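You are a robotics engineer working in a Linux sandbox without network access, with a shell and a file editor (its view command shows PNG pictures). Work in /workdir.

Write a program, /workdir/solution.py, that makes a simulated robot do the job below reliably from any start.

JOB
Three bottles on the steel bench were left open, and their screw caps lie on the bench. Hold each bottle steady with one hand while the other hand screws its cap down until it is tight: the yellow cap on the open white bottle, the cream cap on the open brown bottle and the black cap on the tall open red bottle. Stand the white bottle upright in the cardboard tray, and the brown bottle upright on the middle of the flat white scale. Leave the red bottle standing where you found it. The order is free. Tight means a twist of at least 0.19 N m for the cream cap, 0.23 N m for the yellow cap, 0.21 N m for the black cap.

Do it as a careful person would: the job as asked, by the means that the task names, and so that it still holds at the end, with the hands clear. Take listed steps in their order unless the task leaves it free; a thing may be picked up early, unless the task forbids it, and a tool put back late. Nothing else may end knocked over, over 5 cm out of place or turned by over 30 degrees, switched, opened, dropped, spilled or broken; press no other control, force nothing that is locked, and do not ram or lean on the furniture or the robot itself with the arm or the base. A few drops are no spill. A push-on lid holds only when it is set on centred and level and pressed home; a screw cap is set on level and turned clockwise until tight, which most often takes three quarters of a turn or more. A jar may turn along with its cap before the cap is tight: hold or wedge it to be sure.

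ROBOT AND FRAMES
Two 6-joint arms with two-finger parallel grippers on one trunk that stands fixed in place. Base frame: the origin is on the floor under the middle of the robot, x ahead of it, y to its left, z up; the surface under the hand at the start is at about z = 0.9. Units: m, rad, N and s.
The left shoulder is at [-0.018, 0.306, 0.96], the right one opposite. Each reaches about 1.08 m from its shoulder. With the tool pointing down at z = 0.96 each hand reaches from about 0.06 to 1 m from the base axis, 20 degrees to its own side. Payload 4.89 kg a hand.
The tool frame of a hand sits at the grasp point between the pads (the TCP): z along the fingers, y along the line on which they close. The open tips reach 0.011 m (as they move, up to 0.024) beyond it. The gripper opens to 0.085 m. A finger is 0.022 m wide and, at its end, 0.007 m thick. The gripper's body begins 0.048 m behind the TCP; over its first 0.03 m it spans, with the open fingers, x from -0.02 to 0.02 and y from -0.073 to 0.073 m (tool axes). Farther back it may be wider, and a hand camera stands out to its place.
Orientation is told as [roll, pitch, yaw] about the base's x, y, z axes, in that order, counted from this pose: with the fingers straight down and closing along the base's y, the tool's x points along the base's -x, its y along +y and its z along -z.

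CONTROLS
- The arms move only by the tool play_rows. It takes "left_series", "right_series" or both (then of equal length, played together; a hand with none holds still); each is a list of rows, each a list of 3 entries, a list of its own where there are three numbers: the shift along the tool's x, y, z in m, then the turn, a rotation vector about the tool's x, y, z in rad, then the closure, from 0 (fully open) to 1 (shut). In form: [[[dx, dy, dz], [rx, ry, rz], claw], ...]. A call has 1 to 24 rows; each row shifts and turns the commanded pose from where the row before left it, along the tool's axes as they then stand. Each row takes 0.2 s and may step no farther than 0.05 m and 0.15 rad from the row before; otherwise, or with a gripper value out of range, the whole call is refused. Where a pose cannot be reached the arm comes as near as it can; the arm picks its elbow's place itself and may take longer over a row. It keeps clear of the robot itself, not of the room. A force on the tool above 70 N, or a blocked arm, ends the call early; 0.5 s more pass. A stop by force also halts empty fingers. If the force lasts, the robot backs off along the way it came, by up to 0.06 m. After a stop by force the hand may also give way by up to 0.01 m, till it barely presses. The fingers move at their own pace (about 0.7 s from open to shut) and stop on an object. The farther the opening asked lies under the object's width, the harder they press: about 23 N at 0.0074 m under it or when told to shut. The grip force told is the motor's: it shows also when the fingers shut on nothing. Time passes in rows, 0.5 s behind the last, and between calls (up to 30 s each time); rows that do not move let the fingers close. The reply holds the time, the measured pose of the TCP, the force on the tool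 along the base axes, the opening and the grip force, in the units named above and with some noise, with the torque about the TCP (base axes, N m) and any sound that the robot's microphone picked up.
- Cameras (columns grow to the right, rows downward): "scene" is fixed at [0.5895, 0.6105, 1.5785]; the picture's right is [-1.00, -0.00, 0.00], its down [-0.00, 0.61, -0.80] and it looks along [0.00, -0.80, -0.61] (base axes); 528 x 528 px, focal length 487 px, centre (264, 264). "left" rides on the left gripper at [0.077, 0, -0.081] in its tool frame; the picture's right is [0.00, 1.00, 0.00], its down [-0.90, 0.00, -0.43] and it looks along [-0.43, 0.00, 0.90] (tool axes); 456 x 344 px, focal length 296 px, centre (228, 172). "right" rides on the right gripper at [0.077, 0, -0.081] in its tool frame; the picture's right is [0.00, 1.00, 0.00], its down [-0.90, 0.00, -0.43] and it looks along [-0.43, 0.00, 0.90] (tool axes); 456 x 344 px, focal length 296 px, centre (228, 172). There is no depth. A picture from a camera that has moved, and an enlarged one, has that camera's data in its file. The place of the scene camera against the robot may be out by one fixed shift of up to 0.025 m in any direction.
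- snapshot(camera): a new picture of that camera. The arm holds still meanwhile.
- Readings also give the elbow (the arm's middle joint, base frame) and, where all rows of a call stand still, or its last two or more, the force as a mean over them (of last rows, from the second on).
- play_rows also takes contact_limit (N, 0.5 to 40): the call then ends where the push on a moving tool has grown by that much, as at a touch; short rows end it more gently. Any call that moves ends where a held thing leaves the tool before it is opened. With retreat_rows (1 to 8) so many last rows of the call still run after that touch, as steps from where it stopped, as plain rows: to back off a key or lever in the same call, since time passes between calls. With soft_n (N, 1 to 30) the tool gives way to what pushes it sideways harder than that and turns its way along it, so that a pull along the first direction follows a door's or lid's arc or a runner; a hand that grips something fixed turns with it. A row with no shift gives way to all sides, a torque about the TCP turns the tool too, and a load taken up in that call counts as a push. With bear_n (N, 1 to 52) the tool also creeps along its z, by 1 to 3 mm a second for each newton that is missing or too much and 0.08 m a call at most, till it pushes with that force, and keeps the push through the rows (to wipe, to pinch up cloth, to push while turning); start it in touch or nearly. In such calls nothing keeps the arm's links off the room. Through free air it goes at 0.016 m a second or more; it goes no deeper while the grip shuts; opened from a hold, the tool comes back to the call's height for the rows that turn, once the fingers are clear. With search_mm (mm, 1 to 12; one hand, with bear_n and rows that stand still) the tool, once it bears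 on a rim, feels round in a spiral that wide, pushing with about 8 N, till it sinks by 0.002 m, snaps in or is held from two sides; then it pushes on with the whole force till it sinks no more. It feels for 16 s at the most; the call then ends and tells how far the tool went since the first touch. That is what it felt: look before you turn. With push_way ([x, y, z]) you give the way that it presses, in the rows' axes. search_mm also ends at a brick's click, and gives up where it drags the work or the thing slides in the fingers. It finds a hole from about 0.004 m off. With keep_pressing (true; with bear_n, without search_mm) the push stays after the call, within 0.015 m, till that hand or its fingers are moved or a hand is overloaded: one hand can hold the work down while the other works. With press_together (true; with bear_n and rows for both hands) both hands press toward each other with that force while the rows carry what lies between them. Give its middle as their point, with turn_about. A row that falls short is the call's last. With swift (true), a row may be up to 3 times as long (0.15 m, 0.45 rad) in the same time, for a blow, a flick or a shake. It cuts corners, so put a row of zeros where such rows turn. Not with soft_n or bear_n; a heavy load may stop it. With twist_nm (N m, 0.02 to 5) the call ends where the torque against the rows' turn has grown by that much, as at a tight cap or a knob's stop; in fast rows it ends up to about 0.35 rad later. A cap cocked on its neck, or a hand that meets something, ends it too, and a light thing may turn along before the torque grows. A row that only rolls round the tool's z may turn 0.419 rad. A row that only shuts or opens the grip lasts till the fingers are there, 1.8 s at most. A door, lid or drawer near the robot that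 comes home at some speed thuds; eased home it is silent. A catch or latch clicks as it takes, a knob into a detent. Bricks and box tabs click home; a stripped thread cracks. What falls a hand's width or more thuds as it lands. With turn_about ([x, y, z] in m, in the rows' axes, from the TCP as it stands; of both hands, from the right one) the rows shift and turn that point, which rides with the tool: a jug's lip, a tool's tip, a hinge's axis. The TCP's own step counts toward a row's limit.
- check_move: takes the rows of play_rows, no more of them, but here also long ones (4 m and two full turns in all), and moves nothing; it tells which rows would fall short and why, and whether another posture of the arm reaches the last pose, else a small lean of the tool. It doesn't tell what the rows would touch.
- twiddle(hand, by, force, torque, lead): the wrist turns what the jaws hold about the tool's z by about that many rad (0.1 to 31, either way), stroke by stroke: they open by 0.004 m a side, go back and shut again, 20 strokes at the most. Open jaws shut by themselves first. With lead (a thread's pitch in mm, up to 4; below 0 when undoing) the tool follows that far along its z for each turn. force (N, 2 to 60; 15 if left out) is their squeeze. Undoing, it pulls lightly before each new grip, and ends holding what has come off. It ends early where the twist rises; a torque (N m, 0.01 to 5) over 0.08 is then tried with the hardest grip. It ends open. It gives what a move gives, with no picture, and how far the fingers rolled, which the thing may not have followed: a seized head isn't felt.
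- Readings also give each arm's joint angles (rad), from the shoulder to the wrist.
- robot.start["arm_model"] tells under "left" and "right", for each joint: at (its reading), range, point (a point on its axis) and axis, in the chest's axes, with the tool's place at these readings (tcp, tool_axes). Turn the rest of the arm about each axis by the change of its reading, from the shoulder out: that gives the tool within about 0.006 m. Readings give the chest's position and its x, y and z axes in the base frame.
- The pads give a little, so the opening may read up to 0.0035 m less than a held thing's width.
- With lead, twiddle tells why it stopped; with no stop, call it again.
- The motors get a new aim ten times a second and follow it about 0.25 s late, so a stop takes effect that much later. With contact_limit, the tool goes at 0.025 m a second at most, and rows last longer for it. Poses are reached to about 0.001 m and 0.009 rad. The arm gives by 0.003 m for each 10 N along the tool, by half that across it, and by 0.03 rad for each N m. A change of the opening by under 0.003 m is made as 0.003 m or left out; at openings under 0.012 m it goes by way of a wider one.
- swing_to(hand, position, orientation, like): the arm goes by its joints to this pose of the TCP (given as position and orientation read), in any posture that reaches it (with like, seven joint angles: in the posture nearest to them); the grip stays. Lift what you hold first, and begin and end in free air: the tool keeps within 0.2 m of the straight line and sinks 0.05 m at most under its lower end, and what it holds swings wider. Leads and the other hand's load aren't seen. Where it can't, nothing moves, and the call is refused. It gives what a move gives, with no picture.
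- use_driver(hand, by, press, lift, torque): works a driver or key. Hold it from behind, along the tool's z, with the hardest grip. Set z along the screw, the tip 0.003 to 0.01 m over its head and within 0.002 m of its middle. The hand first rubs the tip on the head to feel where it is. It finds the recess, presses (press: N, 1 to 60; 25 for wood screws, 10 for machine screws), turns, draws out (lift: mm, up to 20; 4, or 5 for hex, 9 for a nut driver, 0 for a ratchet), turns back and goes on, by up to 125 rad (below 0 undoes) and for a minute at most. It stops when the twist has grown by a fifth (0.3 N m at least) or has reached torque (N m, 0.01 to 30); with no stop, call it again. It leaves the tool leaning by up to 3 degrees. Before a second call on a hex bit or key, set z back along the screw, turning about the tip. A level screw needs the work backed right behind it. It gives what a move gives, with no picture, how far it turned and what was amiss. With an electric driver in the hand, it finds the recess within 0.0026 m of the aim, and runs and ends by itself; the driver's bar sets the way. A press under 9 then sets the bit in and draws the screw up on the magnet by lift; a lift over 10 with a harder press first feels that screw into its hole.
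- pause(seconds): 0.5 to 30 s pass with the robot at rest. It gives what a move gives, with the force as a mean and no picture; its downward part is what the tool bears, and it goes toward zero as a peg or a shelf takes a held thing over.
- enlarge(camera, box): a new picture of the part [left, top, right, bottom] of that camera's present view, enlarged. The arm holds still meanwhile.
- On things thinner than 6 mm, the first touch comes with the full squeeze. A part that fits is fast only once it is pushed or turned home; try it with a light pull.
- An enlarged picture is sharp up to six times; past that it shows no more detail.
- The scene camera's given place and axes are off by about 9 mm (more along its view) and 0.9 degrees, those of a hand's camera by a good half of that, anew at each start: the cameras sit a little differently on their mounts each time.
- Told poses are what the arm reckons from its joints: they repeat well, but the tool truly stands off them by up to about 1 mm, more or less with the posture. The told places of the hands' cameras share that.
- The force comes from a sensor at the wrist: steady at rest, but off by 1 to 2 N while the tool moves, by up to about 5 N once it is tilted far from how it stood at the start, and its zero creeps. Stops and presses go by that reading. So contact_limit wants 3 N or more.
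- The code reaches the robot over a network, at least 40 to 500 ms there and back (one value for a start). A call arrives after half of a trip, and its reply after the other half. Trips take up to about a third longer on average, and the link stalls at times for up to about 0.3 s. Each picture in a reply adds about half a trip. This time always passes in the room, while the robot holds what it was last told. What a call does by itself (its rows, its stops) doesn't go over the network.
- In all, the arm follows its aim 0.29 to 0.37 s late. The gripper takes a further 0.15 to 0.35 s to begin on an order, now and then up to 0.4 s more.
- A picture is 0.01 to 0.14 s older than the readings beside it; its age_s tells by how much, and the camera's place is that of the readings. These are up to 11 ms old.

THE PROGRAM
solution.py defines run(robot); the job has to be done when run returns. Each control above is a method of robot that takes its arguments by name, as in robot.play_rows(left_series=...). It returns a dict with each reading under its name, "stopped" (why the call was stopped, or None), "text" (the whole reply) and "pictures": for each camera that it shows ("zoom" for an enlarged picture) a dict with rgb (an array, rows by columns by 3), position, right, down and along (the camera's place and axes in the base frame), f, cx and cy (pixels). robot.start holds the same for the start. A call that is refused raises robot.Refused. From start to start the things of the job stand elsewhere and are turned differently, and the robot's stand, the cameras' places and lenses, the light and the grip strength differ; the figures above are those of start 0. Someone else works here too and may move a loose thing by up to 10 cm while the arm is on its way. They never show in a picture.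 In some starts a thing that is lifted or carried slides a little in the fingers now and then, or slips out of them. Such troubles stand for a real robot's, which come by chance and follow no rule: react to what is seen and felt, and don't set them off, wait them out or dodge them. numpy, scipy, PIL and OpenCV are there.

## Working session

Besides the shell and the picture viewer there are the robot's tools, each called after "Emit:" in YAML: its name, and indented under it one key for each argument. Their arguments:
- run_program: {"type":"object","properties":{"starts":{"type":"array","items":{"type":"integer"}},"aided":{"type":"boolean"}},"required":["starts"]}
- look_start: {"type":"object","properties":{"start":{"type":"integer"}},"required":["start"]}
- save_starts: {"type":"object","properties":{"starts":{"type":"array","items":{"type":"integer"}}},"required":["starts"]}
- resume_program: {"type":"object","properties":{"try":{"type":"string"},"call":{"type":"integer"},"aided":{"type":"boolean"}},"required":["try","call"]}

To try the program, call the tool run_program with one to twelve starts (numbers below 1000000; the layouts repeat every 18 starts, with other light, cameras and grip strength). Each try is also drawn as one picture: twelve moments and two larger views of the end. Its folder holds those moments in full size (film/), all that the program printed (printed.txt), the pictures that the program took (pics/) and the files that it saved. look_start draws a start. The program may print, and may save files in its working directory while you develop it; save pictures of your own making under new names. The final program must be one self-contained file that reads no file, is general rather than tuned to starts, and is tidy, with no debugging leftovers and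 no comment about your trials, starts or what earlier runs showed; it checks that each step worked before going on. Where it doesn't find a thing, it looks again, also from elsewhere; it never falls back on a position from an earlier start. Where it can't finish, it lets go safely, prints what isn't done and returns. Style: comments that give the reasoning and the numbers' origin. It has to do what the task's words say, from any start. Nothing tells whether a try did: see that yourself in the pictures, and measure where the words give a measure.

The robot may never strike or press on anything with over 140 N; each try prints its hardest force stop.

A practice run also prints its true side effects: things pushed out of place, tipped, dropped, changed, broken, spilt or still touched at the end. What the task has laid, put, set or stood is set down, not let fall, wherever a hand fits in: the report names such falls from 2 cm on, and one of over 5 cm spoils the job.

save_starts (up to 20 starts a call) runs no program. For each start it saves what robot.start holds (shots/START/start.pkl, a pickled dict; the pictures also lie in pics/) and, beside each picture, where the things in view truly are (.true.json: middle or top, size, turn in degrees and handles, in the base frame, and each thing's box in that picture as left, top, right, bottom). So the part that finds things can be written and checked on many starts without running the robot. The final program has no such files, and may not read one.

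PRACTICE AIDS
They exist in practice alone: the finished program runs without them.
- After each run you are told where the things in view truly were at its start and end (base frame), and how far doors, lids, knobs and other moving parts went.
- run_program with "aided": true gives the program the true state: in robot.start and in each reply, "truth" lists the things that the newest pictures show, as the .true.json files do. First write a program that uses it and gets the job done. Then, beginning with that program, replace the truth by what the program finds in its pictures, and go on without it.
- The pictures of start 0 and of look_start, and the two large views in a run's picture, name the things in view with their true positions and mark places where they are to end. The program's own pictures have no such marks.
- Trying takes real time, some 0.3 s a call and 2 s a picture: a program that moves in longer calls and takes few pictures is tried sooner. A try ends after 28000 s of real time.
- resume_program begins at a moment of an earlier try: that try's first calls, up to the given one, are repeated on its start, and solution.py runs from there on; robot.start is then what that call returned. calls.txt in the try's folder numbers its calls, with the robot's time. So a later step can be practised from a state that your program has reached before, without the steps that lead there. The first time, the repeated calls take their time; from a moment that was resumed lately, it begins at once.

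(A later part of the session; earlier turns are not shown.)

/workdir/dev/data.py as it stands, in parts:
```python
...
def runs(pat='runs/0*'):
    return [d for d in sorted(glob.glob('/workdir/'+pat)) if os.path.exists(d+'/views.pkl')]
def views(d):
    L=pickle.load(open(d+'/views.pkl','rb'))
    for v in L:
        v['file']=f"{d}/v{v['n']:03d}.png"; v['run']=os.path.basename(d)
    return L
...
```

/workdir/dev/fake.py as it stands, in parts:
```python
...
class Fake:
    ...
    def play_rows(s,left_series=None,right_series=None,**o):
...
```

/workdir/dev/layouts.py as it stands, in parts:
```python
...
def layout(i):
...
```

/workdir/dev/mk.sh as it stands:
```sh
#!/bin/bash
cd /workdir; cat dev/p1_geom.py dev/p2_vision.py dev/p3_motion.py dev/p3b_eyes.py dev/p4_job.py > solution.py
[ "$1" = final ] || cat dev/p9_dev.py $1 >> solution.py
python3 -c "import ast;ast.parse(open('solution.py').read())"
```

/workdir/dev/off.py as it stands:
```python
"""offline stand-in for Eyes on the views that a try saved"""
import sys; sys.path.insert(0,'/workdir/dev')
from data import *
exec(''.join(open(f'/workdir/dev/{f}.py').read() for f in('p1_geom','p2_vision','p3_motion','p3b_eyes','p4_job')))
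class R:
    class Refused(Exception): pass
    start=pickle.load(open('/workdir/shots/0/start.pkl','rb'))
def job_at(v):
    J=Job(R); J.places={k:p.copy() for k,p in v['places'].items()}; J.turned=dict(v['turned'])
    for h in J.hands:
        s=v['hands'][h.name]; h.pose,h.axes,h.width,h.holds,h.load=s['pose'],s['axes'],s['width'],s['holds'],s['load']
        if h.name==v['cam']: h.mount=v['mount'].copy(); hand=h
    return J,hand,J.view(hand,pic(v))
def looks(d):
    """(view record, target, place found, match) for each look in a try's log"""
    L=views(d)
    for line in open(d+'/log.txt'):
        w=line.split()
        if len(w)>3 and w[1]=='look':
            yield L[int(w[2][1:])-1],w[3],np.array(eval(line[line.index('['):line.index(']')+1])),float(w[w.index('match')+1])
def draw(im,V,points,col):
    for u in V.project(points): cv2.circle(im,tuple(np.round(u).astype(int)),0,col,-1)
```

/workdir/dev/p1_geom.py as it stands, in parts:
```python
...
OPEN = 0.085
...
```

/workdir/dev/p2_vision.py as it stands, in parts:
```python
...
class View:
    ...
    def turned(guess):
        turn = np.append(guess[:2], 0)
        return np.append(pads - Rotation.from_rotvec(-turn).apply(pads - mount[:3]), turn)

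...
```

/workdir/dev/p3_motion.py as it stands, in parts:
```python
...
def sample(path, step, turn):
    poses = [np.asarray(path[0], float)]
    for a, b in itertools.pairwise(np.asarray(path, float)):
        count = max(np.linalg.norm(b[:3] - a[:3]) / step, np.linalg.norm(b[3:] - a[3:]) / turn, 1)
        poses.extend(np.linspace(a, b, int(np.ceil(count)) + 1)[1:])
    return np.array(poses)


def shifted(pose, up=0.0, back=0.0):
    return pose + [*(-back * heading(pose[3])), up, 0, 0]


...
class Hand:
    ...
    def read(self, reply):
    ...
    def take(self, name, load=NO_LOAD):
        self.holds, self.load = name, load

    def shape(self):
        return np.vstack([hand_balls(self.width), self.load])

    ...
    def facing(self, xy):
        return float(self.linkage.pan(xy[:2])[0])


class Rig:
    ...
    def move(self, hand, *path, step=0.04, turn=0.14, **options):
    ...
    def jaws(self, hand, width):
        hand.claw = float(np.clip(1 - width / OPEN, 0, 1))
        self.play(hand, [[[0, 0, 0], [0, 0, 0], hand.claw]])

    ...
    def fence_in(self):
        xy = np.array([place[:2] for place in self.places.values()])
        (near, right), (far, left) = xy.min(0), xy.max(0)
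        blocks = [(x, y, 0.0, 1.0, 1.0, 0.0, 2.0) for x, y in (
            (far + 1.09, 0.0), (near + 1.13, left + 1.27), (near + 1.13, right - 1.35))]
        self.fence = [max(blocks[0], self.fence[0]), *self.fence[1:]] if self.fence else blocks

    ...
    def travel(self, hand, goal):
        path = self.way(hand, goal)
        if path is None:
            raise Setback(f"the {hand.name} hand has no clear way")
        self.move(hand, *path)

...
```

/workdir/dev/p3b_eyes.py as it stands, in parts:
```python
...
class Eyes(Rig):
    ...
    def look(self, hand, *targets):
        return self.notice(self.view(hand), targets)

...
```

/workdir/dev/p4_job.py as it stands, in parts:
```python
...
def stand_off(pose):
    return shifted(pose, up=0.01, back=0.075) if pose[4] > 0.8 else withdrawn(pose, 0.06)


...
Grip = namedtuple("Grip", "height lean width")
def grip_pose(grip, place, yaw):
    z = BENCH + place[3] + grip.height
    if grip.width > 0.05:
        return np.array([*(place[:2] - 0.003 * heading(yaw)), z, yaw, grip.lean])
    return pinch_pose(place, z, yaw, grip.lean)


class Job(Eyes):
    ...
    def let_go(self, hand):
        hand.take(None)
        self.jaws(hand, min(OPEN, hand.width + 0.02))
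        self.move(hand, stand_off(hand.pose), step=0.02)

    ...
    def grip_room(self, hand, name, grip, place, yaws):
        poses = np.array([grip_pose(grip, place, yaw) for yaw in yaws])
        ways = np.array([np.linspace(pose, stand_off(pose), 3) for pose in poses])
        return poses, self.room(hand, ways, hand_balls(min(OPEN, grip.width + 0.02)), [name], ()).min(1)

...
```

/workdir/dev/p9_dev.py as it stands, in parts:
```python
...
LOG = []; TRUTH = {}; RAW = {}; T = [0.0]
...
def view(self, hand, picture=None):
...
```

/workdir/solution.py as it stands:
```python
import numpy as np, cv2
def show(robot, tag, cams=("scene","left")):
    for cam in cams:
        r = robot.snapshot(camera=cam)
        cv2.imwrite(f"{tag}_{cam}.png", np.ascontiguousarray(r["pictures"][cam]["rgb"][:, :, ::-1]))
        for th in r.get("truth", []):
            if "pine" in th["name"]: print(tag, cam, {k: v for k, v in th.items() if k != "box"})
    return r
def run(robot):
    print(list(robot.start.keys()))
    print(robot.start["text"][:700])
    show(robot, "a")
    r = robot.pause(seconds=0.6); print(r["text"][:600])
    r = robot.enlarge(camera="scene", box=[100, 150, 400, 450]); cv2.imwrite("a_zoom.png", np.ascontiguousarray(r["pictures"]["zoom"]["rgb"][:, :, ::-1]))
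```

Emit:
resume_program:
  try: "013_start107"
  call: 128
  aided: true

```text
start 107: the program ran to its end; ended at 268 s after 4 calls; force stops 0; side effects: pine is still touched; picture: runs/014_start107/film.png
truly, at the start (base frame, m): fabric whitener bottle middle [0.592, 0.187, 0.998], turned 30.0 degrees; pine disinfectant bottle middle [0.628, 0.058, 0.992], turned 105.0 degrees; red floor cleaner bottle middle [0.653, -0.167, 1.033], turned 150.0 degrees; display tray top [0.866, 0.199, 0.904], turned 166.0 degrees; kitchen scale pan top [0.857, -0.11, 0.918], turned -90.0 degrees; yellow cap middle [0.45, 0.24, 0.911], turned -90.0 degrees; black cap middle [0.43, -0.18, 0.914], turned -90.0 degrees; cream cap middle [0.45, 0.02, 0.909], turned -90.0 degrees
truly, at the end (base frame, m): fabric whitener bottle middle [0.859, 0.196, 1.002], turned 41.0 degrees; pine disinfectant bottle middle [0.853, -0.098, 1.014], turned 94.0 degrees; red floor cleaner bottle middle [0.653, -0.167, 1.033], turned 150.0 degrees; kitchen scale pan top [0.857, -0.11, 0.918], turned -90.0 degrees; cream cap middle [0.875, -0.129, 1.091], turned -33.0 degrees; kitchen scale middle [0.839, -0.11, 0.909], turned -90.0 degrees; kitchen scale tare button middle [0.753, -0.165, 0.919], slid to -0.0 (shut 0.0, open 0.002); price checker switch middle [1.047, -0.195, 1.12], turned to -8.0 degrees (shut 8.0, open -8.0); yellow cap middle [0.859, 0.196, 1.094], turned -19.0 degrees; cardboard display tray middle [0.866, 0.199, 0.927], turned 166.0 degrees; microfibre cloth middle [0.71, -0.407, 0.903], its own corners [[0.599, -0.293, 0.903], [0.594, -0.51, 0.904], [0.814, -0.517, 0.903], [0.819, -0.299, 0.904]], 100% lying open
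truly, parts that move: middle bench drawer slides from 0 (shut) to 400 (open) mm: 0 at the start, 0 to 0 on the way, 0 at the end; kitchen scale tare button slides from 0 (shut) to 2 (open) mm: -0 at the start, -0 to -0 on the way, -0 at the end; price checker switch turns from 8 (shut) to -8 (open) degrees: -8 at the start, -8 to -8 on the way, -8 at the end
['stopped', 'text', 'time_s', 'left_position', 'left_orientation', 'left_ft_force', 'left_moment', 'left_gripper_width', 'left_finger_force', 'left_joint angles', 'left_elbow', 'right_position', 'right_orientation', 'right_ft_force', 'right_moment', 'right_gripper_width', 'right_finger_force', 'right_joint angles', 'right_elbow', "left joints allow a turn about the tool's z of", 'chest position', 'chest axes', 'truth', 'pictures', 'arm_model']
time_s: 266.0
left_position: [0.8588, -0.1033, 1.0451]
left_orientation: [0.009, -1.1, -0.974]
left_ft_force: [-2.0, 0.0, 3.8]
left_moment: [0.12, 0.09, 0.31]
left_gripper_width: 0.0673
left_finger_force: 32.9
left_joint angles: [0.297, 0.897, 0.0, 1.077, 2.969, 0.986, -0.349]
left_elbow: [0.3761, 0.316, 1.225]
right_position: [0.3796, -0.4192, 1.2998]
right_orientation: [-0.002, -0.002, 0.0]
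right_ft_force: [0.6, 0.4, -0.2]
right_moment: [-0.04, 0.1, -0.01]
right_gripper_width: 0.0853
right_finger_force: 0.0
right_joint angles: [-0.429, -0.374, 0.0, 1.45, 1.079, 1.571, -0.429]
right_elbow: [-0.0779, -0.3489, 1.356]
left joints allow a turn about the tool's z of: [2.618, -3.316]
chest positi
a scene {'name': 'pine disinfectant bottle', 'centre': [0.853, -0.098, 1.014], 'size': [0.068, 0.068, 0.185], 'yaw': 95.0, 'tilt': 26, 'foot_top_z': [0.911, 1.117]}
a left {'name': 'pine disinfectant bottle', 'centre': [0.853, -0.098, 1.014], 'size': [0.068, 0.068, 0.185], 'yaw': 94.0, 'tilt': 26, 'foot_top_z': [0.911, 1.117]}
time_s: 267.9
left_position: [0.8588, -0.1032, 1.0451]
left_orientation: [0.009, -1.1, -0.974]
left_ft_force: [-2.2, -0.3, 4.5]
left_mean force: [-1.98, -0.12, 4.77]
left_moment: [0.1, 0.04, 0.36]
left_gripper_width: 0.0673
left_finger_force: 32.0
left_joint angles: [0.295, 0.897, 0.0, 1.077, 2.969, 0.986, -0.349]
left_elbow: [0.3761, 0.316, 1.225]
right_position: [0.3795, -0.4191, 1.2998]
right_orientation: [-0.002, -0.002, 0.0]
right_ft_force: [0.9, 0.5, -0.2]
right_mean force: [0.76, 0.38, -0.14]
right_moment: [-0.06, 0.15, -0.01]
right_gripper_width: 0.0853
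right_finger_force: 0.0
right_jo
```

```bash
ls /workdir/runs | tail -2
```

```text
013_start111
014_start107
```

```bash
cd /workdir/runs/014_start107; cat printed.txt | tail -12; python3 -c "
import cv2,numpy as np
a=[cv2.imread(f) for f in ('a_left.png','a_zoom.png','../013_start107/v019.png')]
a=[cv2.resize(i,(int(i.shape[1]*460/i.shape[0]),460)) for i in a]
cv2.imwrite('/workdir/dev/t.png',np.hstack(a))"; nproc; uptime
```

```text
left_gripper_width: 0.0673
left_finger_force: 32.0
left_joint angles: [0.295, 0.897, 0.0, 1.077, 2.969, 0.986, -0.349]
left_elbow: [0.3761, 0.316, 1.225]
right_position: [0.3795, -0.4191, 1.2998]
right_orientation: [-0.002, -0.002, 0.0]
right_ft_force: [0.9, 0.5, -0.2]
right_mean force: [0.76, 0.38, -0.14]
right_moment: [-0.06, 0.15, -0.01]
right_gripper_width: 0.0853
right_finger_force: 0.0
right_jo
2
 14:24:26 up  6:27,  0 users,  load average: 0.00, 0.06, 0.15
```

View /workdir/dev/t.png

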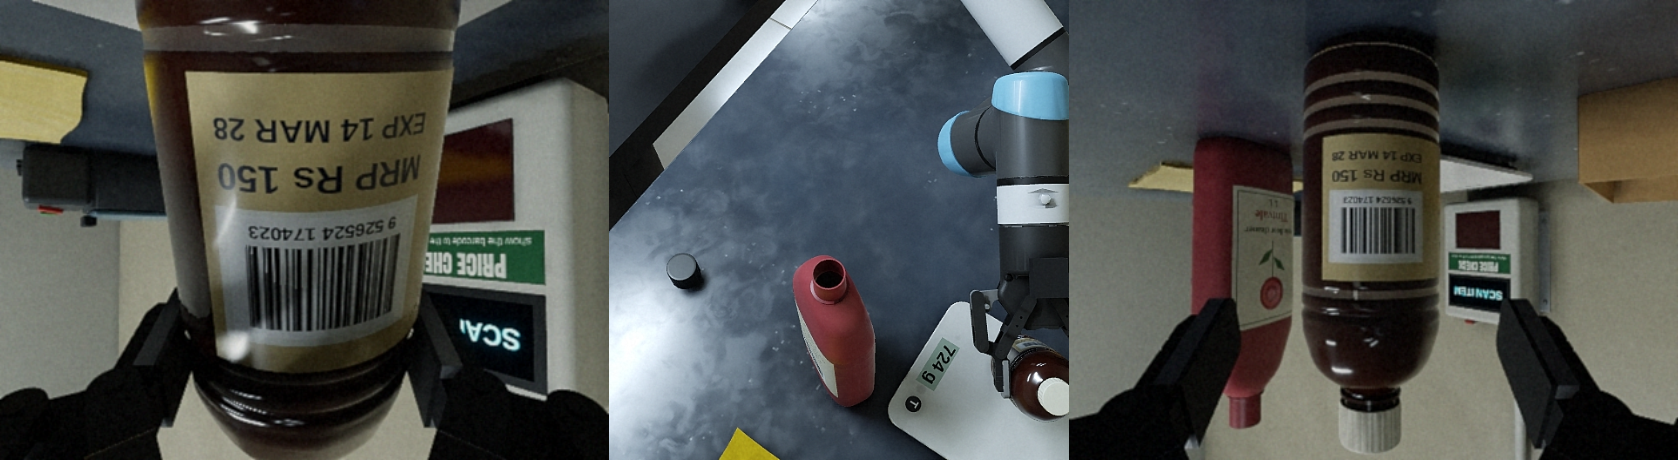

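```bash
cd /workdir; ls runs | tr '\n' ' '; echo; for r in runs/0{09,10,11,12,13}_*; do [ -f $r/log.txt ] || continue; echo "$(basename $r) slid: $(grep -e 'slid' $r/log.txt | awk '{printf "%s ",$NF}') | grips $(grep -e '-> approach' $r/log.txt | sed 's/.*approach \([a-z]*\) \(\[[^]]*\]\).*/\1\2/' | tr '\n' ' ') | $(grep -c 'left the tool' $r/log.txt)"; done; grep -l "left the tool" runs/*/log.txt runs/*/printed.txt; grep -h "left the tool" runs/*/log.txt runs/*/printed.txt | cut -c1-220
```

```text
002_start0 003_start9 004_start0 005_start0 006_start0 007_start0 007_start3 007_start5 008_start3 009_start11 010_start0 010_start1 010_start2 010_start3 010_start4 010_start6 011_start10 011_start11 011_start12 011_start13 011_start14 011_start15 011_start16 011_start17 011_start19 011_start7 011_start8 011_start9 012_start20 012_start21 013_start100 013_start101 013_start102 013_start103 013_start104 013_start105 013_start106 013_start107 013_start108 013_start109 013_start110 013_start111 014_start107 
011_start10 slid:  | grips  | 0
011_start11 slid:  | grips  | 0
011_start12 slid:  | grips  | 0
011_start13 slid:  | grips  | 0
011_start14 slid:  | grips  | 0
011_start15 slid:  | grips  | 0
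011_start16 slid:  | grips  | 0
011_start17 slid:  | grips  | 0
011_start19 slid:  | grips  | 0
011_start7 slid:  | grips  | 0
011_start8 slid:  | grips  | 1
011_start9 slid:  | grips  | 0
012_start20 slid: 0.6 7.2  | grips left[0.138, 0.96, 0.067] left[0.112, 0.96, 0.067]  | 0
012_start21 slid: -0.4 0.1 0.2 -0.6  | grips left[0.138, 0.96, 0.067] left[0.112, 0.96, 0.067] right[0.259, 0.0, 0.03] right[0.259, 0.0, 0.037]  | 0
013_start100 slid: -1.7 -0.2  | grips left[0.138, 0.96, 0.067] left[0.112, 1.1, 0.067] left[0.112, 1.1, 0.067] left[0.112, 0.96, 0.067]  | 0
013_start101 slid: 0.2 -0.89  | grips left[0.138, 1.1, 0.067] right[0.178, 0.611, 0.03]  | 1
013_start102 slid: -1.3 -0.19  | grips left[0.138, 0.96, 0.067] right[0.178, 0.611, 0.03]  | 0
013_start103 slid: -1.6 -0.1  | grips left[0.138, 0.96, 0.067] left[0.112, 0.96, 0.067]  | 0
013_start104 slid: -0.4 -0.49  | grips left[0.138, 0.96, 0.067] right[0.178, 0.611, 0.03]  | 0
013_start105 slid: 2.4 0.4  | grips left[0.138, 0.96, 0.067] left[0.112, 1.1, 0.067]  | 0
013_start106 slid: -0.5 -0.1  | grips left[0.138, 0.96, 0.067] left[0.112, 0.96, 0.067]  | 0
013_start107 slid: 17.8 14.8  | grips left[0.138, 1.1, 0.067] left[0.112, 1.1, 0.067]  | 0
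013_start108 slid: -0.1 0.2  | grips right[0.138, 1.1, 0.067] right[0.112, 0.96, 0.067]  | 0
013_start109 slid: -0.3 0.61  | grips left[0.138, 0.96, 0.067] right[0.178, 0.611, 0.03]  | 0
013_start110 slid: 0.8 13.2  | grips left[0.138, 0.96, 0.067] left[0.112, 0.96, 0.067]  | 0
013_start111 slid: 1.4 0.2 0.4 0.01  | grips left[0.138, 1.1, 0.067] left[0.112, 0.96, 0.067] right[0.259, 0.0, 0.03] right[0.259, 0.611, 0.037]  | 0
runs/011_start8/log.txt
runs/013_start101/log.txt
runs/010_start4/printed.txt
runs/011_start8/printed.txt
ODD play_rows 239.4 ['stopped in row 7 (right hand): the held thing left the tool; the commanded pose is now the measured one'] {}
 181.8 ODD 94 right {}  3 (right hand): the held thing left the tool; the commanded pose is now the [599.6, -30.6, 976.5, 0.078, -0.0] w 0.018 F [0.6, 0.2, -0.1] M 0.0 
ODD play_rows 125.2 ['stopped in row 7 (left hand): the held thing left the tool; the commanded pose is now the measured one'] {}
carried white 0.2 0.03 stopped in row 7 (left hand): the held thing left the tool; the comman
setback: the right hand fell short (stopped in row 7 (right hand): the held thing left the tool; the commanded pose is now the measured one)
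```

```bash
cd /workdir; for r in runs/013_*; do echo "$(basename $r): $(grep -A4 -e '-> haul' $r/log.txt | grep -E 'look.*(white|brown|red)' | awk '{for(i=1;i<NF;i++) if($i=="shift") printf "%s %s; ", $4, $(i+1)}')"; done; cat dev/data.py; cat dev/layouts.py; cat dev/fake.py | head -60
```

```text
013_start100: white 4.0; brown 3.0; 
013_start101: white 3.3; brown 11.4; 
013_start102: white 4.1; brown 3.1; 
013_start103: white 5.6; brown 1.1; 
013_start104: white 4.1; brown 1.1; 
013_start105: white 3.0; brown 4.0; 
013_start106: white 4.3; brown 2.5; 
013_start107: white 8.9; brown 0.0; 
013_start108: white 1.7; white 0.9; brown 1.9; 
013_start109: white 2.1; brown 9.1; 
013_start110: white 3.1; brown 3.5; 
013_start111: white 4.9; brown 6.0; red 4.1; 
import glob,pickle,os,cv2,numpy as np
def runs(pat='runs/0*'):
    return [d for d in sorted(glob.glob('/workdir/'+pat)) if os.path.exists(d+'/views.pkl')]
def views(d):
    L=pickle.load(open(d+'/views.pkl','rb'))
    for v in L:
        v['file']=f"{d}/v{v['n']:03d}.png"; v['run']=os.path.basename(d)
    return L
def pic(v):
    return dict(v['pic'],rgb=np.ascontiguousarray(cv2.imread(v['file'])[:,:,::-1]))
def project(p,X):
    d=np.asarray(X,float)-p['position']
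    return np.stack([p['cx']+p['f']*(d@p['right'])/(d@p['along']),p['cy']+p['f']*(d@p['down'])/(d@p['along'])],-1)
def scatter(series,xr,yr,size=(620,480),title=''):
    im=np.full((size[1],size[0],3),255,np.uint8)
    tx=lambda x:int((x-xr[0])/(xr[1]-xr[0])*size[0]); ty=lambda y:int((yr[1]-y)/(yr[1]-yr[0])*size[1])
    for k,(r,t) in enumerate(((xr,tx),(yr,ty))):
        st=10**np.floor(np.log10((r[1]-r[0])/2.5)); st*=(2 if (r[1]-r[0])/st>14 else 1)
        for a in np.arange(np.ceil(r[0]/st)*st,r[1],st):
            if k==0: cv2.line(im,(t(a),0),(t(a),size[1]),(225,225,225)); cv2.putText(im,f'{a:.3g}' if abs(a)>1e-9 else '0',(t(a),size[1]-3),0,0.35,(0,0,0))
            else: cv2.line(im,(0,t(a)),(size[0],t(a)),(225,225,225)); cv2.putText(im,f'{a:.3g}' if abs(a)>1e-9 else '0',(0,t(a)),0,0.35,(0,0,0))
    for x,y,c in series:
        for a,b in zip(x,y): cv2.circle(im,(tx(a),ty(b)),2,c,-1)
    cv2.putText(im,title,(60,14),0,0.5,(0,0,0))
    return im
import json,pickle,numpy as np
NAMES={'fabric whitener bottle':'white','pine disinfectant bottle':'brown','red floor cleaner bottle':'red','display tray':'tray','kitchen scale pan':'scale','black cap':'black','cream cap':'cream','yellow cap':'yellow'}
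def layout(i):
    i%=18
    t={}
    for c in ['scene','left','right']:
        for th in json.load(open(f'/workdir/shots/{i}/pics/000_{c}.true.json'))['things']:
            if th['name'] in NAMES:
                p=th.get('centre',th.get('top')); t[NAMES[th['name']]]=np.array([p[0],p[1],np.radians(th['yaw'])])
    off={'black':(-0.02,0),'cream':(0,0.2),'yellow':(0,0.42)}
    have=[k for k in off if k in t]
    o=t[have[0]][:2]-off[have[0]] if have else np.array([0.6,-0.28])
    for k in off:
        if k not in t: t[k]=np.array([*(o+off[k]),0])
    t['scale'][2]+=np.pi/2
    return {k:np.append(v,0.) for k,v in t.items()}
"""kinematic stand-in: moves exactly, for catching planner errors offline"""
import sys,pickle,time,numpy as np,importlib.util,os
sys.path.insert(0,'/workdir/dev'); from layouts import *
from scipy.spatial.transform import Rotation as Rot
spec=importlib.util.spec_from_file_location('sol','/workdir/solution.py'); S=importlib.util.module_from_spec(spec); spec.loader.exec_module(S)
class Fake:
    class Refused(Exception): pass
    def __init__(s,i):
        s.start=pickle.load(open(f'/workdir/shots/{i}/start.pkl','rb')); s.st={k:v for k,v in s.start.items() if k.startswith(('left','right'))}; s.n=0; s.shut={}
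    def snapshot(s,camera): return dict(stopped=None,pictures=s.start['pictures'])
    def check_move(s,**k): return dict(text='every row is in reach')
    def play_rows(s,left_series=None,right_series=None,**o):
        h='left' if left_series else 'right'; rows=left_series or right_series; s.n+=1
        assert len(rows)<=24
        p=np.array(s.st[h+'_position']); R=Rot.from_euler('xyz',s.st[h+'_orientation']).as_matrix()@S.FINGERS_DOWN
        for d,r,c in rows:
            assert np.linalg.norm(d)<=0.05 and (np.linalg.norm(r)<=0.15 or (np.hypot(r[0],r[1])==0 and abs(r[2])<0.419)),(d,r)
            p=p+R@d; R=R@Rot.from_rotvec(r).as_matrix()
        s.st[h+'_position']=list(p); s.st[h+'_orientation']=list(Rot.from_matrix(R@S.FINGERS_DOWN).as_euler('xyz'))
        w=0.085*(1-c)
        if c==1:
            lean=np.arccos(-R[2,2]); near=min(s.job.places,key=lambda n: np.linalg.norm(s.job.places[n][:2]-p[:2])+(9 if n in('tray','scale') else 0))
            if s.shut.get(h): w=s.st[h+'_gripper_width']
            elif lean>0.8: w=0.058 if near=='red' else 0.066
            elif near=='red' and 'red' not in s.job.tight and not s.job.other(s.job.hands[h=='right']).holds: w=0.03
            else: w=0.037 if near in('black','red') else 0.03
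        s.shut[h]=c==1
        s.st[h+'_gripper_width']=w
        stop=None
        if 'twist_nm' in o: stop='twist'; s.st[h+'_moment']=[0,0,0.5]
        if c<1: s.st[h+'_moment']=[0,0,0]
        return dict(s.st,stopped=stop)
if __name__=='__main__':
  os.chdir('/tmp')
  for i in map(int,sys.argv[1:]):
    f=Fake(i); j=S.Job(f); f.job=j; j.truth=layout(i); j.keep=lambda *a:None
    ol=j.let_go
    def lg(h,ol=ol,j=j):
        if h.holds in j.places: j.truth[h.holds]=j.places[h.holds]
        ol(h)
    j.let_go=lg
    S.log=lambda *a: print('   ',*a) if a[0] in('carry plans','no vantage') else None
    t=time.time(); print('start',i)
    try: j.work()
    except S.Setback as e: print('FAILED',e)
    print('  calls',f.n,'cpu',round(time.time()-t,1),j.tight)
```

```bash
cd /workdir; grep -n -B6 -A12 "left the tool" runs/010_start4/printed.txt | cut -c1-220; echo ------; grep -n -B8 -A14 "left the tool" runs/011_start8/log.txt | cut -c1-220; echo; grep -h "^carried" runs/01[01]_*/printed.txt runs/011_*/log.txt | cut -c1-120 | awk '{print $1,$2,$3,$4}' | tr '\n' ';'
```

```text
17-stroke 7.526 -6.1 -0.21 [0.4, -0.5, 0.6] stopped in row 16 (left hand): the torque grew by the amount asked; th
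18-twists [0.11, 0.19, 0.17, 0.21, 0.32, 0.33, 0.41] 7.876 -5.9
19-carry plans white [(np.float64(1.88), 'left', np.float64(0.96), np.float64(0.069)), (np.float64(1.92), 'left', np.float64(1.1), np.float64(0.069)), (3.38, 'left', np.float64(0.61), np.float64(0.069))]
20-ODD check_move None ['None'] {'every row is in reach': ''}
21-ODD check_move None ['None'] {'every row is in reach': ''}
22-TRUTH MOVED yellow [0.719, 0.145, -0.593, 0.179] [0.724, 0.138, -0.454, 0.181] 1 hands [0.717, 0.147, 1.105, -0.903, 0.96] [0.38, -0.419, 1.301, -0.004, -0.002]
23:ODD play_rows 125.2 ['stopped in row 7 (left hand): the held thing left the tool; the commanded pose is now the measured one'] {}
24:carried white 0.2 0.03 stopped in row 7 (left hand): the held thing left the tool; the comman
25-  held white rel [6.8, -7.7, -103.7] tilt 1 w 0.03
26-setback: the white bottle has left the fingers
27-ODD check_move None ['None'] {'every row is in reach': ''}
28-ODD check_move None ['None'] {'every row is in reach': ''}
29-ODD check_move None ['None'] {'every row is in reach': ''}
30-ODD check_move None ['None'] {'every row is in reach': ''}
31-survey {'white': [0.724, 0.14, -1.78, 0.0], 'brown': [0.712, -0.037, -1.344, 0.0], 'red': [0.723, -0.257, 0.262, 0.0], 'tray': [0.943, 0.11, -2.688, 0.0], 'scale': [0.928, -0.161, 0.0, 0.0], 'black': [0.53, -0.28, -1.
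32-carry plans white [(np.float64(1.87), 'left', np.float64(0.96), np.float64(0.069)), (np.float64(1.92), 'left', np.float64(1.1), np.float64(0.069)), (3.37, 'left', np.float64(0.61), np.float64(0.069))]
33-ODD check_move None ['None'] {'every row is in reach': ''}
34-ODD check_move None ['None'] {'every row is in reach': ''}
35-carried white -4.4 0.065 None
36-  held white rel [1.8, -3.0, -38.6] tilt 0 w 0.065
------
21-  held cream rel [-0.1, 0.6, -18.6] tilt 1 w 0.03
22-touch brown True [-0.3, -0.6, -10.4, 3.984, -3.0] [-0.1, 0.1, 0.2]
23-stroke 5.005 -2.8 0.02 [-0.6, 0.5, 4.2] None
24-stroke 7.525 -6.7 -0.15 [-0.4, -0.2, -0.5] stopped in row 15 (right hand): the torque grew by the amount asked; t
25-twists [0.18, 0.22, 0.24, 0.3] 7.725 -6.8 0.01
26-carry plans brown [(2.35, 'right', (0.61), (0.032)), (2.35, 'right', (0.35), (0.032))]
27-carried brown -4.8 0.03 None
28-  held brown rel [6.1, -8.7, -106.6] tilt 0 w 0.03
29:ODD play_rows 239.4 ['stopped in row 7 (right hand): the held thing left the tool; the commanded pose is now the measured one'] {}
30-SETBACK the right hand fell short (stopped in row 7 (right hand): the held thi
31-  held brown rel [-38.4, 20.7, -139.0] tilt 0 w 0.0
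32-survey {'white': [0.909, 0.052, 0.82, 0.004], 'brown': [0.7, -0.133, 2.723, 0.0], 'red': [0.705, -0.289, 2.025, 0.0], 'tray': [0.91, 0.051, -2.443, 0.0], 'scale': [0.912, -0.26, 0.0, 0.0], 'black': [0.48, -0.33, -1.57
33-carry plans brown [(2.29, 'right', (0.35), (0.032)), (2.29, 'right', (0.61), (0.032))]
34-carried brown -5.4 0.03 None
35-  held brown rel [5.4, -1.3, -104.5] tilt 1 w 0.03
36-carried brown -4.4 0.03 None
37-  held brown rel [5.7, -2.4, -105.1] tilt 0 w 0.03
38-carried brown -4.5 0.03 None
39-  held brown rel [4.2, -3.9, -105.6] tilt 1 w 0.03
40-down brown True [-0.227, 0.504, -1.105, -1.685, -0.063] -2.9
41-  held black rel [-0.3, 0.1, -13.6] tilt 1 w 0.037
42-  held black rel [-0.4, 0.1, -13.4] tilt 1 w 0.037
43-hold red left 0.058 31.5 31.9 [0.694, -0.266, 1.035, -1.12, 1.138]

carried white -5.5 0.064;carried white -4.8 0.064;carried white -5.1 0.064;carried brown -5.4 0.068;carried brown -4.8 0.068;carried brown -5.0 0.068;carried white -5.1 0.064;carried white -4.2 0.064;carried white -5.0 0.064;carried white -5.3 0.065;carried white -5.5 0.065;carried white -5.4 0.065;carried brown -4.1 0.068;carried brown -3.8 0.068;carried brown -3.4 0.068;carried white -4.8 0.065;carried white -4.4 0.065;carried white -3.8 0.065;carried brown -4.9 0.068;carried brown -4.7 0.068;carried brown -4.7 0.068;carried white 0.2 0.03;carried white -4.4 0.065;carried white -5.3 0.065;carried white -4.6 0.065;carried brown -4.3 0.068;carried brown -3.9 0.068;carried brown -4.4 0.068;carried white -4.6 0.064;carried white -4.4 0.064;carried white -4.2 0.064;carried brown -4.9 0.068;carried brown -4.2 0.068;carried brown -4.3 0.068;carried white -4.7 0.066;carried white -4.9 0.066;carried white -5.0 0.066;carried brown -4.9 0.068;carried brown -4.3 0.068;carried brown -4.6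 0.068;carried white -4.9 0.064;carried white -4.7 0.064;carried white -4.4 0.064;carried brown -5.1 0.03;carried brown -4.2 0.03;carried brown -4.8 0.03;carried white -4.8 0.066;carried white -4.8 0.066;carried white -5.4 0.066;carried brown -5.0 0.03;carried brown -4.8 0.03;carried brown -5.4 0.03;carried white -5.0 0.066;carried white -5.1 0.066;carried white -5.1 0.066;carried brown -4.9 0.068;carried brown -4.8 0.068;carried brown -4.3 0.068;carried white -4.9 0.065;carried white -4.5 0.065;carried white -4.7 0.065;carried white -4.4 0.065;carried white -4.0 0.065;carried white -3.5 0.065;carried brown -4.5 0.068;carried brown -4.3 0.068;carried brown -4.5 0.068;carried white -6.0 0.066;carried white -5.1 0.066;carried white -5.3 0.066;carried brown -4.7 0.068;carried brown -4.3 0.068;carried brown -4.3 0.068;carried white -5.3 0.065;carried white -5.1 0.065;carried white -4.6 0.065;carried brown -5.1 0.068;carried brown -4.1 0.068;carried brown -4.4 0.068;carried white -5.2 0.065;carried white -4.6 0.065;carried white -4.8 0.065;carried brown -4.8 0.03;carried brown -4.5 0.03;carried brown -4.4 0.03;carried white -5.2 0.066;carried white -4.5 0.066;carried white -4.3 0.065;carried brown -4.6 0.068;carried brown -3.8 0.068;carried brown -4.4 0.068;carried white -4.6 0.065;carried white -4.6 0.065;carried white -4.7 0.065;carried brown -4.8 0.03;carried brown -5.4 0.03;carried brown -4.4 0.03;carried brown -4.5 0.03;carried white -5.1 0.064;carried white -4.4 0.064;carried white -4.9 0.064;carried brown -5.1 0.068;carried brown -4.6 0.068;carried brown -5.1 0.068;
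```

```bash
cd /workdir/dev; cat > /tmp/chk.py <<'EOF'
import sys; sys.path.insert(0,'/workdir/dev')
from data import *; from layouts import layout
for d in runs('runs/01[123]*'):
    L=views(d); s=int(d.split('start')[1]); T=layout(s)
    v=next((v for v in L if len(v.get('places',{}))>=8),None)
    if v is None: print(d,'-'); continue
    last=L[-1]['places']
    print(os.path.basename(d), {k:int(np.linalg.norm(v['places'][k][:2]-T[k][:2])*1e3) for k in T if k in v['places']}, 'end', {k:int(np.linalg.norm(last[k][:2]-T[k][:2])*1e3) for k in ('tray','scale','red')})
EOF
python3 /tmp/chk.py; cat evallook.py
```

```text
/workdir/runs/011_start10 -
/workdir/runs/011_start11 -
/workdir/runs/011_start12 -
/workdir/runs/011_start13 -
/workdir/runs/011_start14 -
/workdir/runs/011_start15 -
/workdir/runs/011_start16 -
/workdir/runs/011_start17 -
/workdir/runs/011_start19 -
/workdir/runs/011_start7 -
/workdir/runs/011_start8 -
/workdir/runs/011_start9 -
012_start20 {'white': 2, 'brown': 2, 'red': 1, 'tray': 2, 'scale': 2, 'cream': 2, 'black': 2, 'yellow': 1} end {'tray': 1, 'scale': 3, 'red': 0}
012_start21 {'white': 3, 'brown': 3, 'red': 3, 'tray': 10, 'scale': 4, 'black': 2, 'cream': 3, 'yellow': 8} end {'tray': 4, 'scale': 4, 'red': 3}
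013_start100 {'white': 2, 'brown': 1, 'red': 3, 'tray': 1, 'scale': 4, 'yellow': 3, 'black': 3, 'cream': 2} end {'tray': 5, 'scale': 1, 'red': 1}
013_start101 {'white': 2, 'brown': 4, 'red': 5, 'tray': 3, 'scale': 11, 'black': 6, 'cream': 2, 'yellow': 2} end {'tray': 4, 'scale': 8, 'red': 7}
013_start102 {'white': 5, 'brown': 2, 'red': 4, 'tray': 10, 'scale': 3, 'black': 2, 'yellow': 5, 'cream': 3} end {'tray': 2, 'scale': 2, 'red': 0}
013_start103 {'white': 2, 'brown': 1, 'red': 3, 'tray': 3, 'scale': 6, 'yellow': 3, 'cream': 3, 'black': 5} end {'tray': 2, 'scale': 0, 'red': 0}
013_start104 {'white': 6, 'brown': 4, 'red': 3, 'tray': 5, 'scale': 10, 'black': 4, 'cream': 4, 'yellow': 4} end {'tray': 6, 'scale': 2, 'red': 1}
013_start105 {'white': 1, 'brown': 0, 'red': 1, 'tray': 4, 'scale': 2, 'black': 2, 'cream': 8, 'yellow': 1} end {'tray': 2, 'scale': 1, 'red': 1}
013_start106 {'white': 1, 'brown': 0, 'red': 3, 'tray': 0, 'scale': 3, 'black': 3, 'yellow': 3, 'cream': 2} end {'tray': 3, 'scale': 2, 'red': 1}
013_start107 {'white': 3, 'brown': 5, 'red': 2, 'tray': 5, 'scale': 2, 'black': 4, 'yellow': 2, 'cream': 6} end {'tray': 4, 'scale': 6, 'red': 0}
013_start108 {'white': 2, 'brown': 0, 'red': 1, 'tray': 6, 'scale': 1, 'black': 0, 'cream': 9, 'yellow': 1} end {'tray': 1, 'scale': 3, 'red': 2}
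013_start109 {'white': 2, 'brown': 6, 'red': 11, 'tray': 2, 'scale': 5, 'yellow': 2, 'black': 3, 'cream': 4} end {'tray': 2, 'scale': 6, 'red': 5}
013_start110 {'white': 1, 'brown': 2, 'red': 2, 'tray': 2, 'scale': 0, 'cream': 1, 'black': 1, 'yellow': 4} end {'tray': 1, 'scale': 1, 'red': 0}
013_start111 {'white': 3, 'brown': 7, 'red': 4, 'tray': 8, 'scale': 6, 'black': 4, 'cream': 3, 'yellow': 4} end {'tray': 0, 'scale': 6, 'red': 7}
from off import *
out=[]
for d in runs(sys.argv[1]):
    for v,n,p,m in looks(d):
        if m<0.2 or (v['run']=='013_start100' and v['n']==21): continue
        J,h,V=job_at(v); s=J.refit(V,n); true=s.place
        alts=[J.fit(V,n,xy,0.0 if n in CAPS else 0.04,np.radians(np.arange(-86.25,90,7.5))) for xy in V.candidates(n,true,0.13,J.solids([n]))[:4]]
        far=[a.match for a in alts if np.linalg.norm(a.place[:2]-true[:2])>0.02]; near=[a.match for a in alts if np.linalg.norm(a.place[:2]-true[:2])<=0.02]
        kind='side' if h.pose[4]>0.8 else 'high' if h.pose[2]>1.32 and n!='red' else 'held' if n in [x.holds for x in J.hands] else 'top'
        out.append((n,kind,s.match,max(far,default=0),max(near,default=0),v['run'],v['n']))
pickle.dump(out,open(sys.argv[2],'wb'))
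```

```bash
cd /workdir; cat > dev/state.py <<'EOF'
"""print a literal that restores the Job's knowledge as it was at a view of an earlier try: state.py RUN VIEW"""
import sys; sys.path.insert(0,'/workdir/dev')
from data import *
L=views('/workdir/runs/'+sys.argv[1]); n=int(sys.argv[2]); v=L[n-1]
r=lambda a: np.round(a,5).tolist()
mounts={w['cam']:r(w['mount']) for w in L[:n]}
for w in L[n:]:
    if w['cam'] not in mounts or not np.any(mounts[w['cam']]): mounts[w['cam']]=r(w['mount'])
print("STATE =",dict(places={k:r(p) for k,p in v['places'].items()},turned={k:float(t) for k,t in v['turned'].items()},mounts=mounts))
print('''def restore(robot):
    job = Job(robot); job.places = {k: np.array(p) for k, p in STATE["places"].items()}; job.turned = dict(STATE["turned"]); job.tight = {k for k, t in job.turned.items() if t > 7}
    for h in job.hands:
        h.mount = np.array(STATE["mounts"][h.name]); h.calibrated = bool(h.mount[3]); h.claw = 1.0 if robot.start[h.name + "_finger_force"] > 10 else float(np.clip(1 - h.width / OPEN, 0, 1))
    job.fence_in()
    return job
def raw(n): return {k: v for k, v in RAW.get(n, {}).items() if k in ("centre", "tilt", "yaw", "foot_top_z")}
''')
EOF
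python3 dev/state.py 013_start107 19 > dev/s107.py; cat dev/s107.py | head -1
cat > dev/x1.py <<'EOF'
def run(robot):
    job = restore(robot); hand = job.hands[0]
    def see(tag):
        job.view(hand); print(tag, f"v{len(LOG)}", np.round(hand.pose, 4).tolist(), hand.width, raw("brown"))
    def roll(t0, t1, L=0.127, r=0.029, force=8):
        s = np.sign(t0 + t1)
        dx = (-s * r * np.cos(t1) + L * np.sin(t1)) - (-s * r * np.cos(t0) + L * np.sin(t0))
        rows = job.rows(hand, sample([hand.pose, shifted(hand.pose, back=-dx)], 0.004, 1))
        r = robot.play_rows(left_series=[[[0, 0, 0], [0, 0, 0], 1.0]] * 2 + rows, bear_n=force, push_way=(-hand.axes[2]).tolist())
        hand.read(r); print(r["stopped"], r["left_ft_force"], r["left_moment"])
    see("start")
    for a, b in ((26, 17), (17, 8), (8, 0), (0, -8), (-8, -16), (-16, 0)):
        roll(np.radians(a), np.radians(b)); see(f"{a}->{b}")
    job.move(hand, shifted(hand.pose, up=0.03)); see("lifted")
EOF
cat dev/s107.py dev/x1.py > dev/xx.py; dev/mk.sh dev/xx.py
```

```text
STATE = {'places': {'white': [0.85696, 0.19914, -0.0, 0.004], 'brown': [0.62841, 0.05908, -0.0, 0.0], 'red': [0.65372, -0.16482, -0.54542, 0.0], 'tray': [0.8662, 0.20137, -0.23998, 0.0], 'scale': [0.86139, -0.10481, -0.00436, 0.0], 'yellow': [0.4505, 0.24056, -0.0, 0.0], 'cream': [0.45114, 0.02054, -0.0, 0.0], 'black': [0.43311, -0.177, 0.0, 0.0]}, 'turned': {'white': 7.695958595804022, 'brown': 7.6431223385392535}, 'mounts': {'left': [0.00127, 0.00158, -0.01462, -0.00779, 0.00069, 0.0], 'right': [0.003, 0.0033, 0.0027, 0.0, 0.0, 0.0]}}
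```

Emit:
resume_program:
  try: "013_start107"
  call: 128
  aided: true

```text
start 107: the program ran to its end; ended at 285 s after 15 calls; force stops 0; side effects: pine is still touched; picture: runs/015_start107/film.png
truly, at the start (base frame, m): fabric whitener bottle middle [0.592, 0.187, 0.998], turned 30.0 degrees; pine disinfectant bottle middle [0.628, 0.058, 0.992], turned 105.0 degrees; red floor cleaner bottle middle [0.653, -0.167, 1.033], turned 150.0 degrees; display tray top [0.866, 0.199, 0.904], turned 166.0 degrees; kitchen scale pan top [0.857, -0.11, 0.918], turned -90.0 degrees; yellow cap middle [0.45, 0.24, 0.911], turned -90.0 degrees; black cap middle [0.43, -0.18, 0.914], turned -90.0 degrees; cream cap middle [0.45, 0.02, 0.909], turned -90.0 degrees
truly, at the end (base frame, m): fabric whitener bottle middle [0.859, 0.196, 1.002], turned 41.0 degrees; pine disinfectant bottle middle [0.818, -0.046, 1.029], turned 91.0 degrees; red floor cleaner bottle middle [0.653, -0.167, 1.033], turned 150.0 degrees; kitchen scale pan top [0.859, -0.115, 0.918], turned -87.0 degrees; cream cap middle [0.847, -0.088, 1.099], turned -32.0 degrees; kitchen scale middle [0.841, -0.116, 0.909], turned -87.0 degrees; kitchen scale tare button middle [0.757, -0.175, 0.919], slid to -0.0 (shut 0.0, open 0.002); yellow cap middle [0.859, 0.196, 1.094], turned -19.0 degrees; price checker switch middle [1.047, -0.195, 1.12], turned to -8.0 degrees (shut 8.0, open -8.0); cardboard display tray middle [0.866, 0.199, 0.927], turned 166.0 degrees; microfibre cloth middle [0.71, -0.407, 0.903], its own corners [[0.599, -0.293, 0.903], [0.594, -0.51, 0.904], [0.814, -0.517, 0.903], [0.819, -0.299, 0.904]], 100% lying open; black cap middle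 [0.43, -0.18, 0.914], turned -90.0 degrees
truly, parts that move: kitchen scale tare button slides from 0 (shut) to 2 (open) mm: -0 at the start, -0 to -0 on the way, -0 at the end; price checker switch turns from 8 (shut) to -8 (open) degrees: -8 at the start, -8 to -8 on the way, -8 at the end
start v1 [0.8588, -0.1033, 1.0451, -0.966, 1.1] 0.0673 {'centre': [0.853, -0.098, 1.014], 'yaw': 95.0, 'tilt': 26, 'foot_top_z': [0.911, 1.117]}
None [-1.5, -1.4, 3.3] [0.08, 0.04, 0.34]
26->17 v2 [0.8484, -0.0868, 1.0451, -0.9649, 1.101] 0.0673 {'centre': [0.843, -0.081, 1.014], 'yaw': 94.0, 'tilt': 26, 'foot_top_z': [0.911, 1.117]}
None [-1.7, -1.3, 2.1] [0.01, -0.01, 0.36]
17->8 v3 [0.8363, -0.0706, 1.0451, -0.966, 1.101] 0.0673 {'centre': [0.831, -0.065, 1.014], 'yaw': 94.0, 'tilt': 26, 'foot_top_z': [0.911, 1.117]}
None [-1.1, -1.1, 1.8] [0.0, 0.0, 0.29]
8->0 v4 [0.8268, -0.0552, 1.0451, -0.9669, 1.105] 0.0673 {'centre': [0.822, -0.05, 1.014], 'yaw': 95.0, 'tilt': 26, 'foot_top_z': [0.911, 1.117]}
None [-1.7, -1.2, 2.1] [0.0, 0.01, 0.37]
0->-8 v5 [0.8164, -0.041, 1.0449, -0.9657, 1.105] 0.0673 {'centre': [0.811, -0.035, 1.014], 'yaw': 95.0, 'tilt': 26, 'foot_top_z': [0.911, 1.117]}
None [-1.8, -0.4, -2.0] [0.09, 0.07, 0.3]
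-8->-16 v6 [0.8063, -0.0259, 1.0396, -0.9669, 1.105] 0.0673 {'centre': [0.801, -0.02, 1.008], 'yaw': 95.0, 'tilt': 26, 'foot_top_z': [0.905, 1.111]}
None [-2.3, 3.9, 1.0] [0.48, 0.11, 0.17]
-16->0 v7 [0.8261, -0.0543, 1.0287, -0.9702, 1.088] 0.0673 {'centre': [0.818, -0.044, 1.001], 'yaw': 90.0, 'tilt': 37, 'foot_top_z': [0.899, 1.102]}
lifted v8 [0.8262, -0.0556, 1.057, -0.9667, 1.102] 0.0673 {'centre': [0.818, -0.046, 1.029], 'yaw': 91.0, 'tilt': 36, 'foot_top_z': [0.927, 1.131]}
```

```bash
cd /workdir/runs; cat $(ls -d 015*)/printed.txt
```

```text
start v1 [0.8588, -0.1033, 1.0451, -0.966, 1.1] 0.0673 {'centre': [0.853, -0.098, 1.014], 'yaw': 95.0, 'tilt': 26, 'foot_top_z': [0.911, 1.117]}
None [-1.5, -1.4, 3.3] [0.08, 0.04, 0.34]
26->17 v2 [0.8484, -0.0868, 1.0451, -0.9649, 1.101] 0.0673 {'centre': [0.843, -0.081, 1.014], 'yaw': 94.0, 'tilt': 26, 'foot_top_z': [0.911, 1.117]}
None [-1.7, -1.3, 2.1] [0.01, -0.01, 0.36]
17->8 v3 [0.8363, -0.0706, 1.0451, -0.966, 1.101] 0.0673 {'centre': [0.831, -0.065, 1.014], 'yaw': 94.0, 'tilt': 26, 'foot_top_z': [0.911, 1.117]}
None [-1.1, -1.1, 1.8] [0.0, 0.0, 0.29]
8->0 v4 [0.8268, -0.0552, 1.0451, -0.9669, 1.105] 0.0673 {'centre': [0.822, -0.05, 1.014], 'yaw': 95.0, 'tilt': 26, 'foot_top_z': [0.911, 1.117]}
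None [-1.7, -1.2, 2.1] [0.0, 0.01, 0.37]
0->-8 v5 [0.8164, -0.041, 1.0449, -0.9657, 1.105] 0.0673 {'centre': [0.811, -0.035, 1.014], 'yaw': 95.0, 'tilt': 26, 'foot_top_z': [0.911, 1.117]}
None [-1.8, -0.4, -2.0] [0.09, 0.07, 0.3]
-8->-16 v6 [0.8063, -0.0259, 1.0396, -0.9669, 1.105] 0.0673 {'centre': [0.801, -0.02, 1.008], 'yaw': 95.0, 'tilt': 26, 'foot_top_z': [0.905, 1.111]}
None [-2.3, 3.9, 1.0] [0.48, 0.11, 0.17]
-16->0 v7 [0.8261, -0.0543, 1.0287, -0.9702, 1.088] 0.0673 {'centre': [0.818, -0.044, 1.001], 'yaw': 90.0, 'tilt': 37, 'foot_top_z': [0.899, 1.102]}
lifted v8 [0.8262, -0.0556, 1.057, -0.9667, 1.102] 0.0673 {'centre': [0.818, -0.046, 1.029], 'yaw': 91.0, 'tilt': 36, 'foot_top_z': [0.927, 1.131]}
```

```bash
cd /workdir; cat > dev/x2.py <<'EOF'
def run(robot):
    job = restore(robot); hand = job.hands[0]
    def see(tag, name):
        job.view(hand); print(tag, f"v{len(LOG)}", np.round(hand.pose, 4).tolist(), hand.width, raw(name))
    def lean_to(deg): job.move(hand, np.append(hand.pose[:4], np.radians(deg)), turn=0.1)
    job.move(hand, shifted(hand.pose, up=0.03))
    hand.take("brown")
    for deg in (50, 70, 78, 85):
        print(deg, job.room(hand, [np.append(hand.pose[:4], np.radians(deg))], ignore=["brown"]), job.room(hand, [np.append(shifted(hand.pose, up=-0.03)[:4], np.radians(deg))], ignore=["brown"]))
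    for deg in (70, 79):
        lean_to(deg); see(f"brown{deg}", "brown")
    print(job.move(hand, shifted(hand.pose, up=-0.05), step=0.004, contact_limit=5), hand.pose)
    job.let_go(hand); see("released", "brown")
    job.places["brown"] = TRUTH["brown"] * (1, 1, 0, 1)
    for name, grips in (("brown", [(0.112, 55, 0.067), (0.178, 35, 0.03)]), ("white", [(0.138, 55, 0.067), (0.19, 20, 0.03)])):
        for h, deg, w in grips:
            grip = Grip(h, np.radians(deg), w); place = job.places[name]
            yaws = hand.facing(place) + np.radians(np.arange(-60, 61, 10))
            poses, room = job.grip_room(hand, name, grip, place, yaws)
            pose = poses[(room.clip(max=0.04) - 0.002 * np.abs(yaws - hand.facing(place))).argmax()]; print("room", room.max())
            job.jaws(hand, min(OPEN, w + 0.02)); job.travel(hand, stand_off(pose)); job.look(hand, name)
            pose = grip_pose(grip, job.places[name], pose[3]); job.move(hand, pose, step=0.015); job.jaws(hand, 0); hand.take(name)
            up = shifted(pose, up=0.03 if name == "brown" else 0.07)
            for d in (0, 8, -16):
                job.move(hand, up + [0, 0, 0, 0, np.radians(d)], step=0.02, turn=0.1); see(f"{name} {h} {d}", name)
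            job.move(hand, up, turn=0.1); job.move(hand, shifted(pose, up=0.01)); job.move(hand, shifted(pose, up=-0.01), step=0.004, contact_limit=5); job.let_go(hand)
EOF
cat dev/s107.py dev/x2.py > dev/xx.py; dev/mk.sh dev/xx.py
```

```text
(no output)
```

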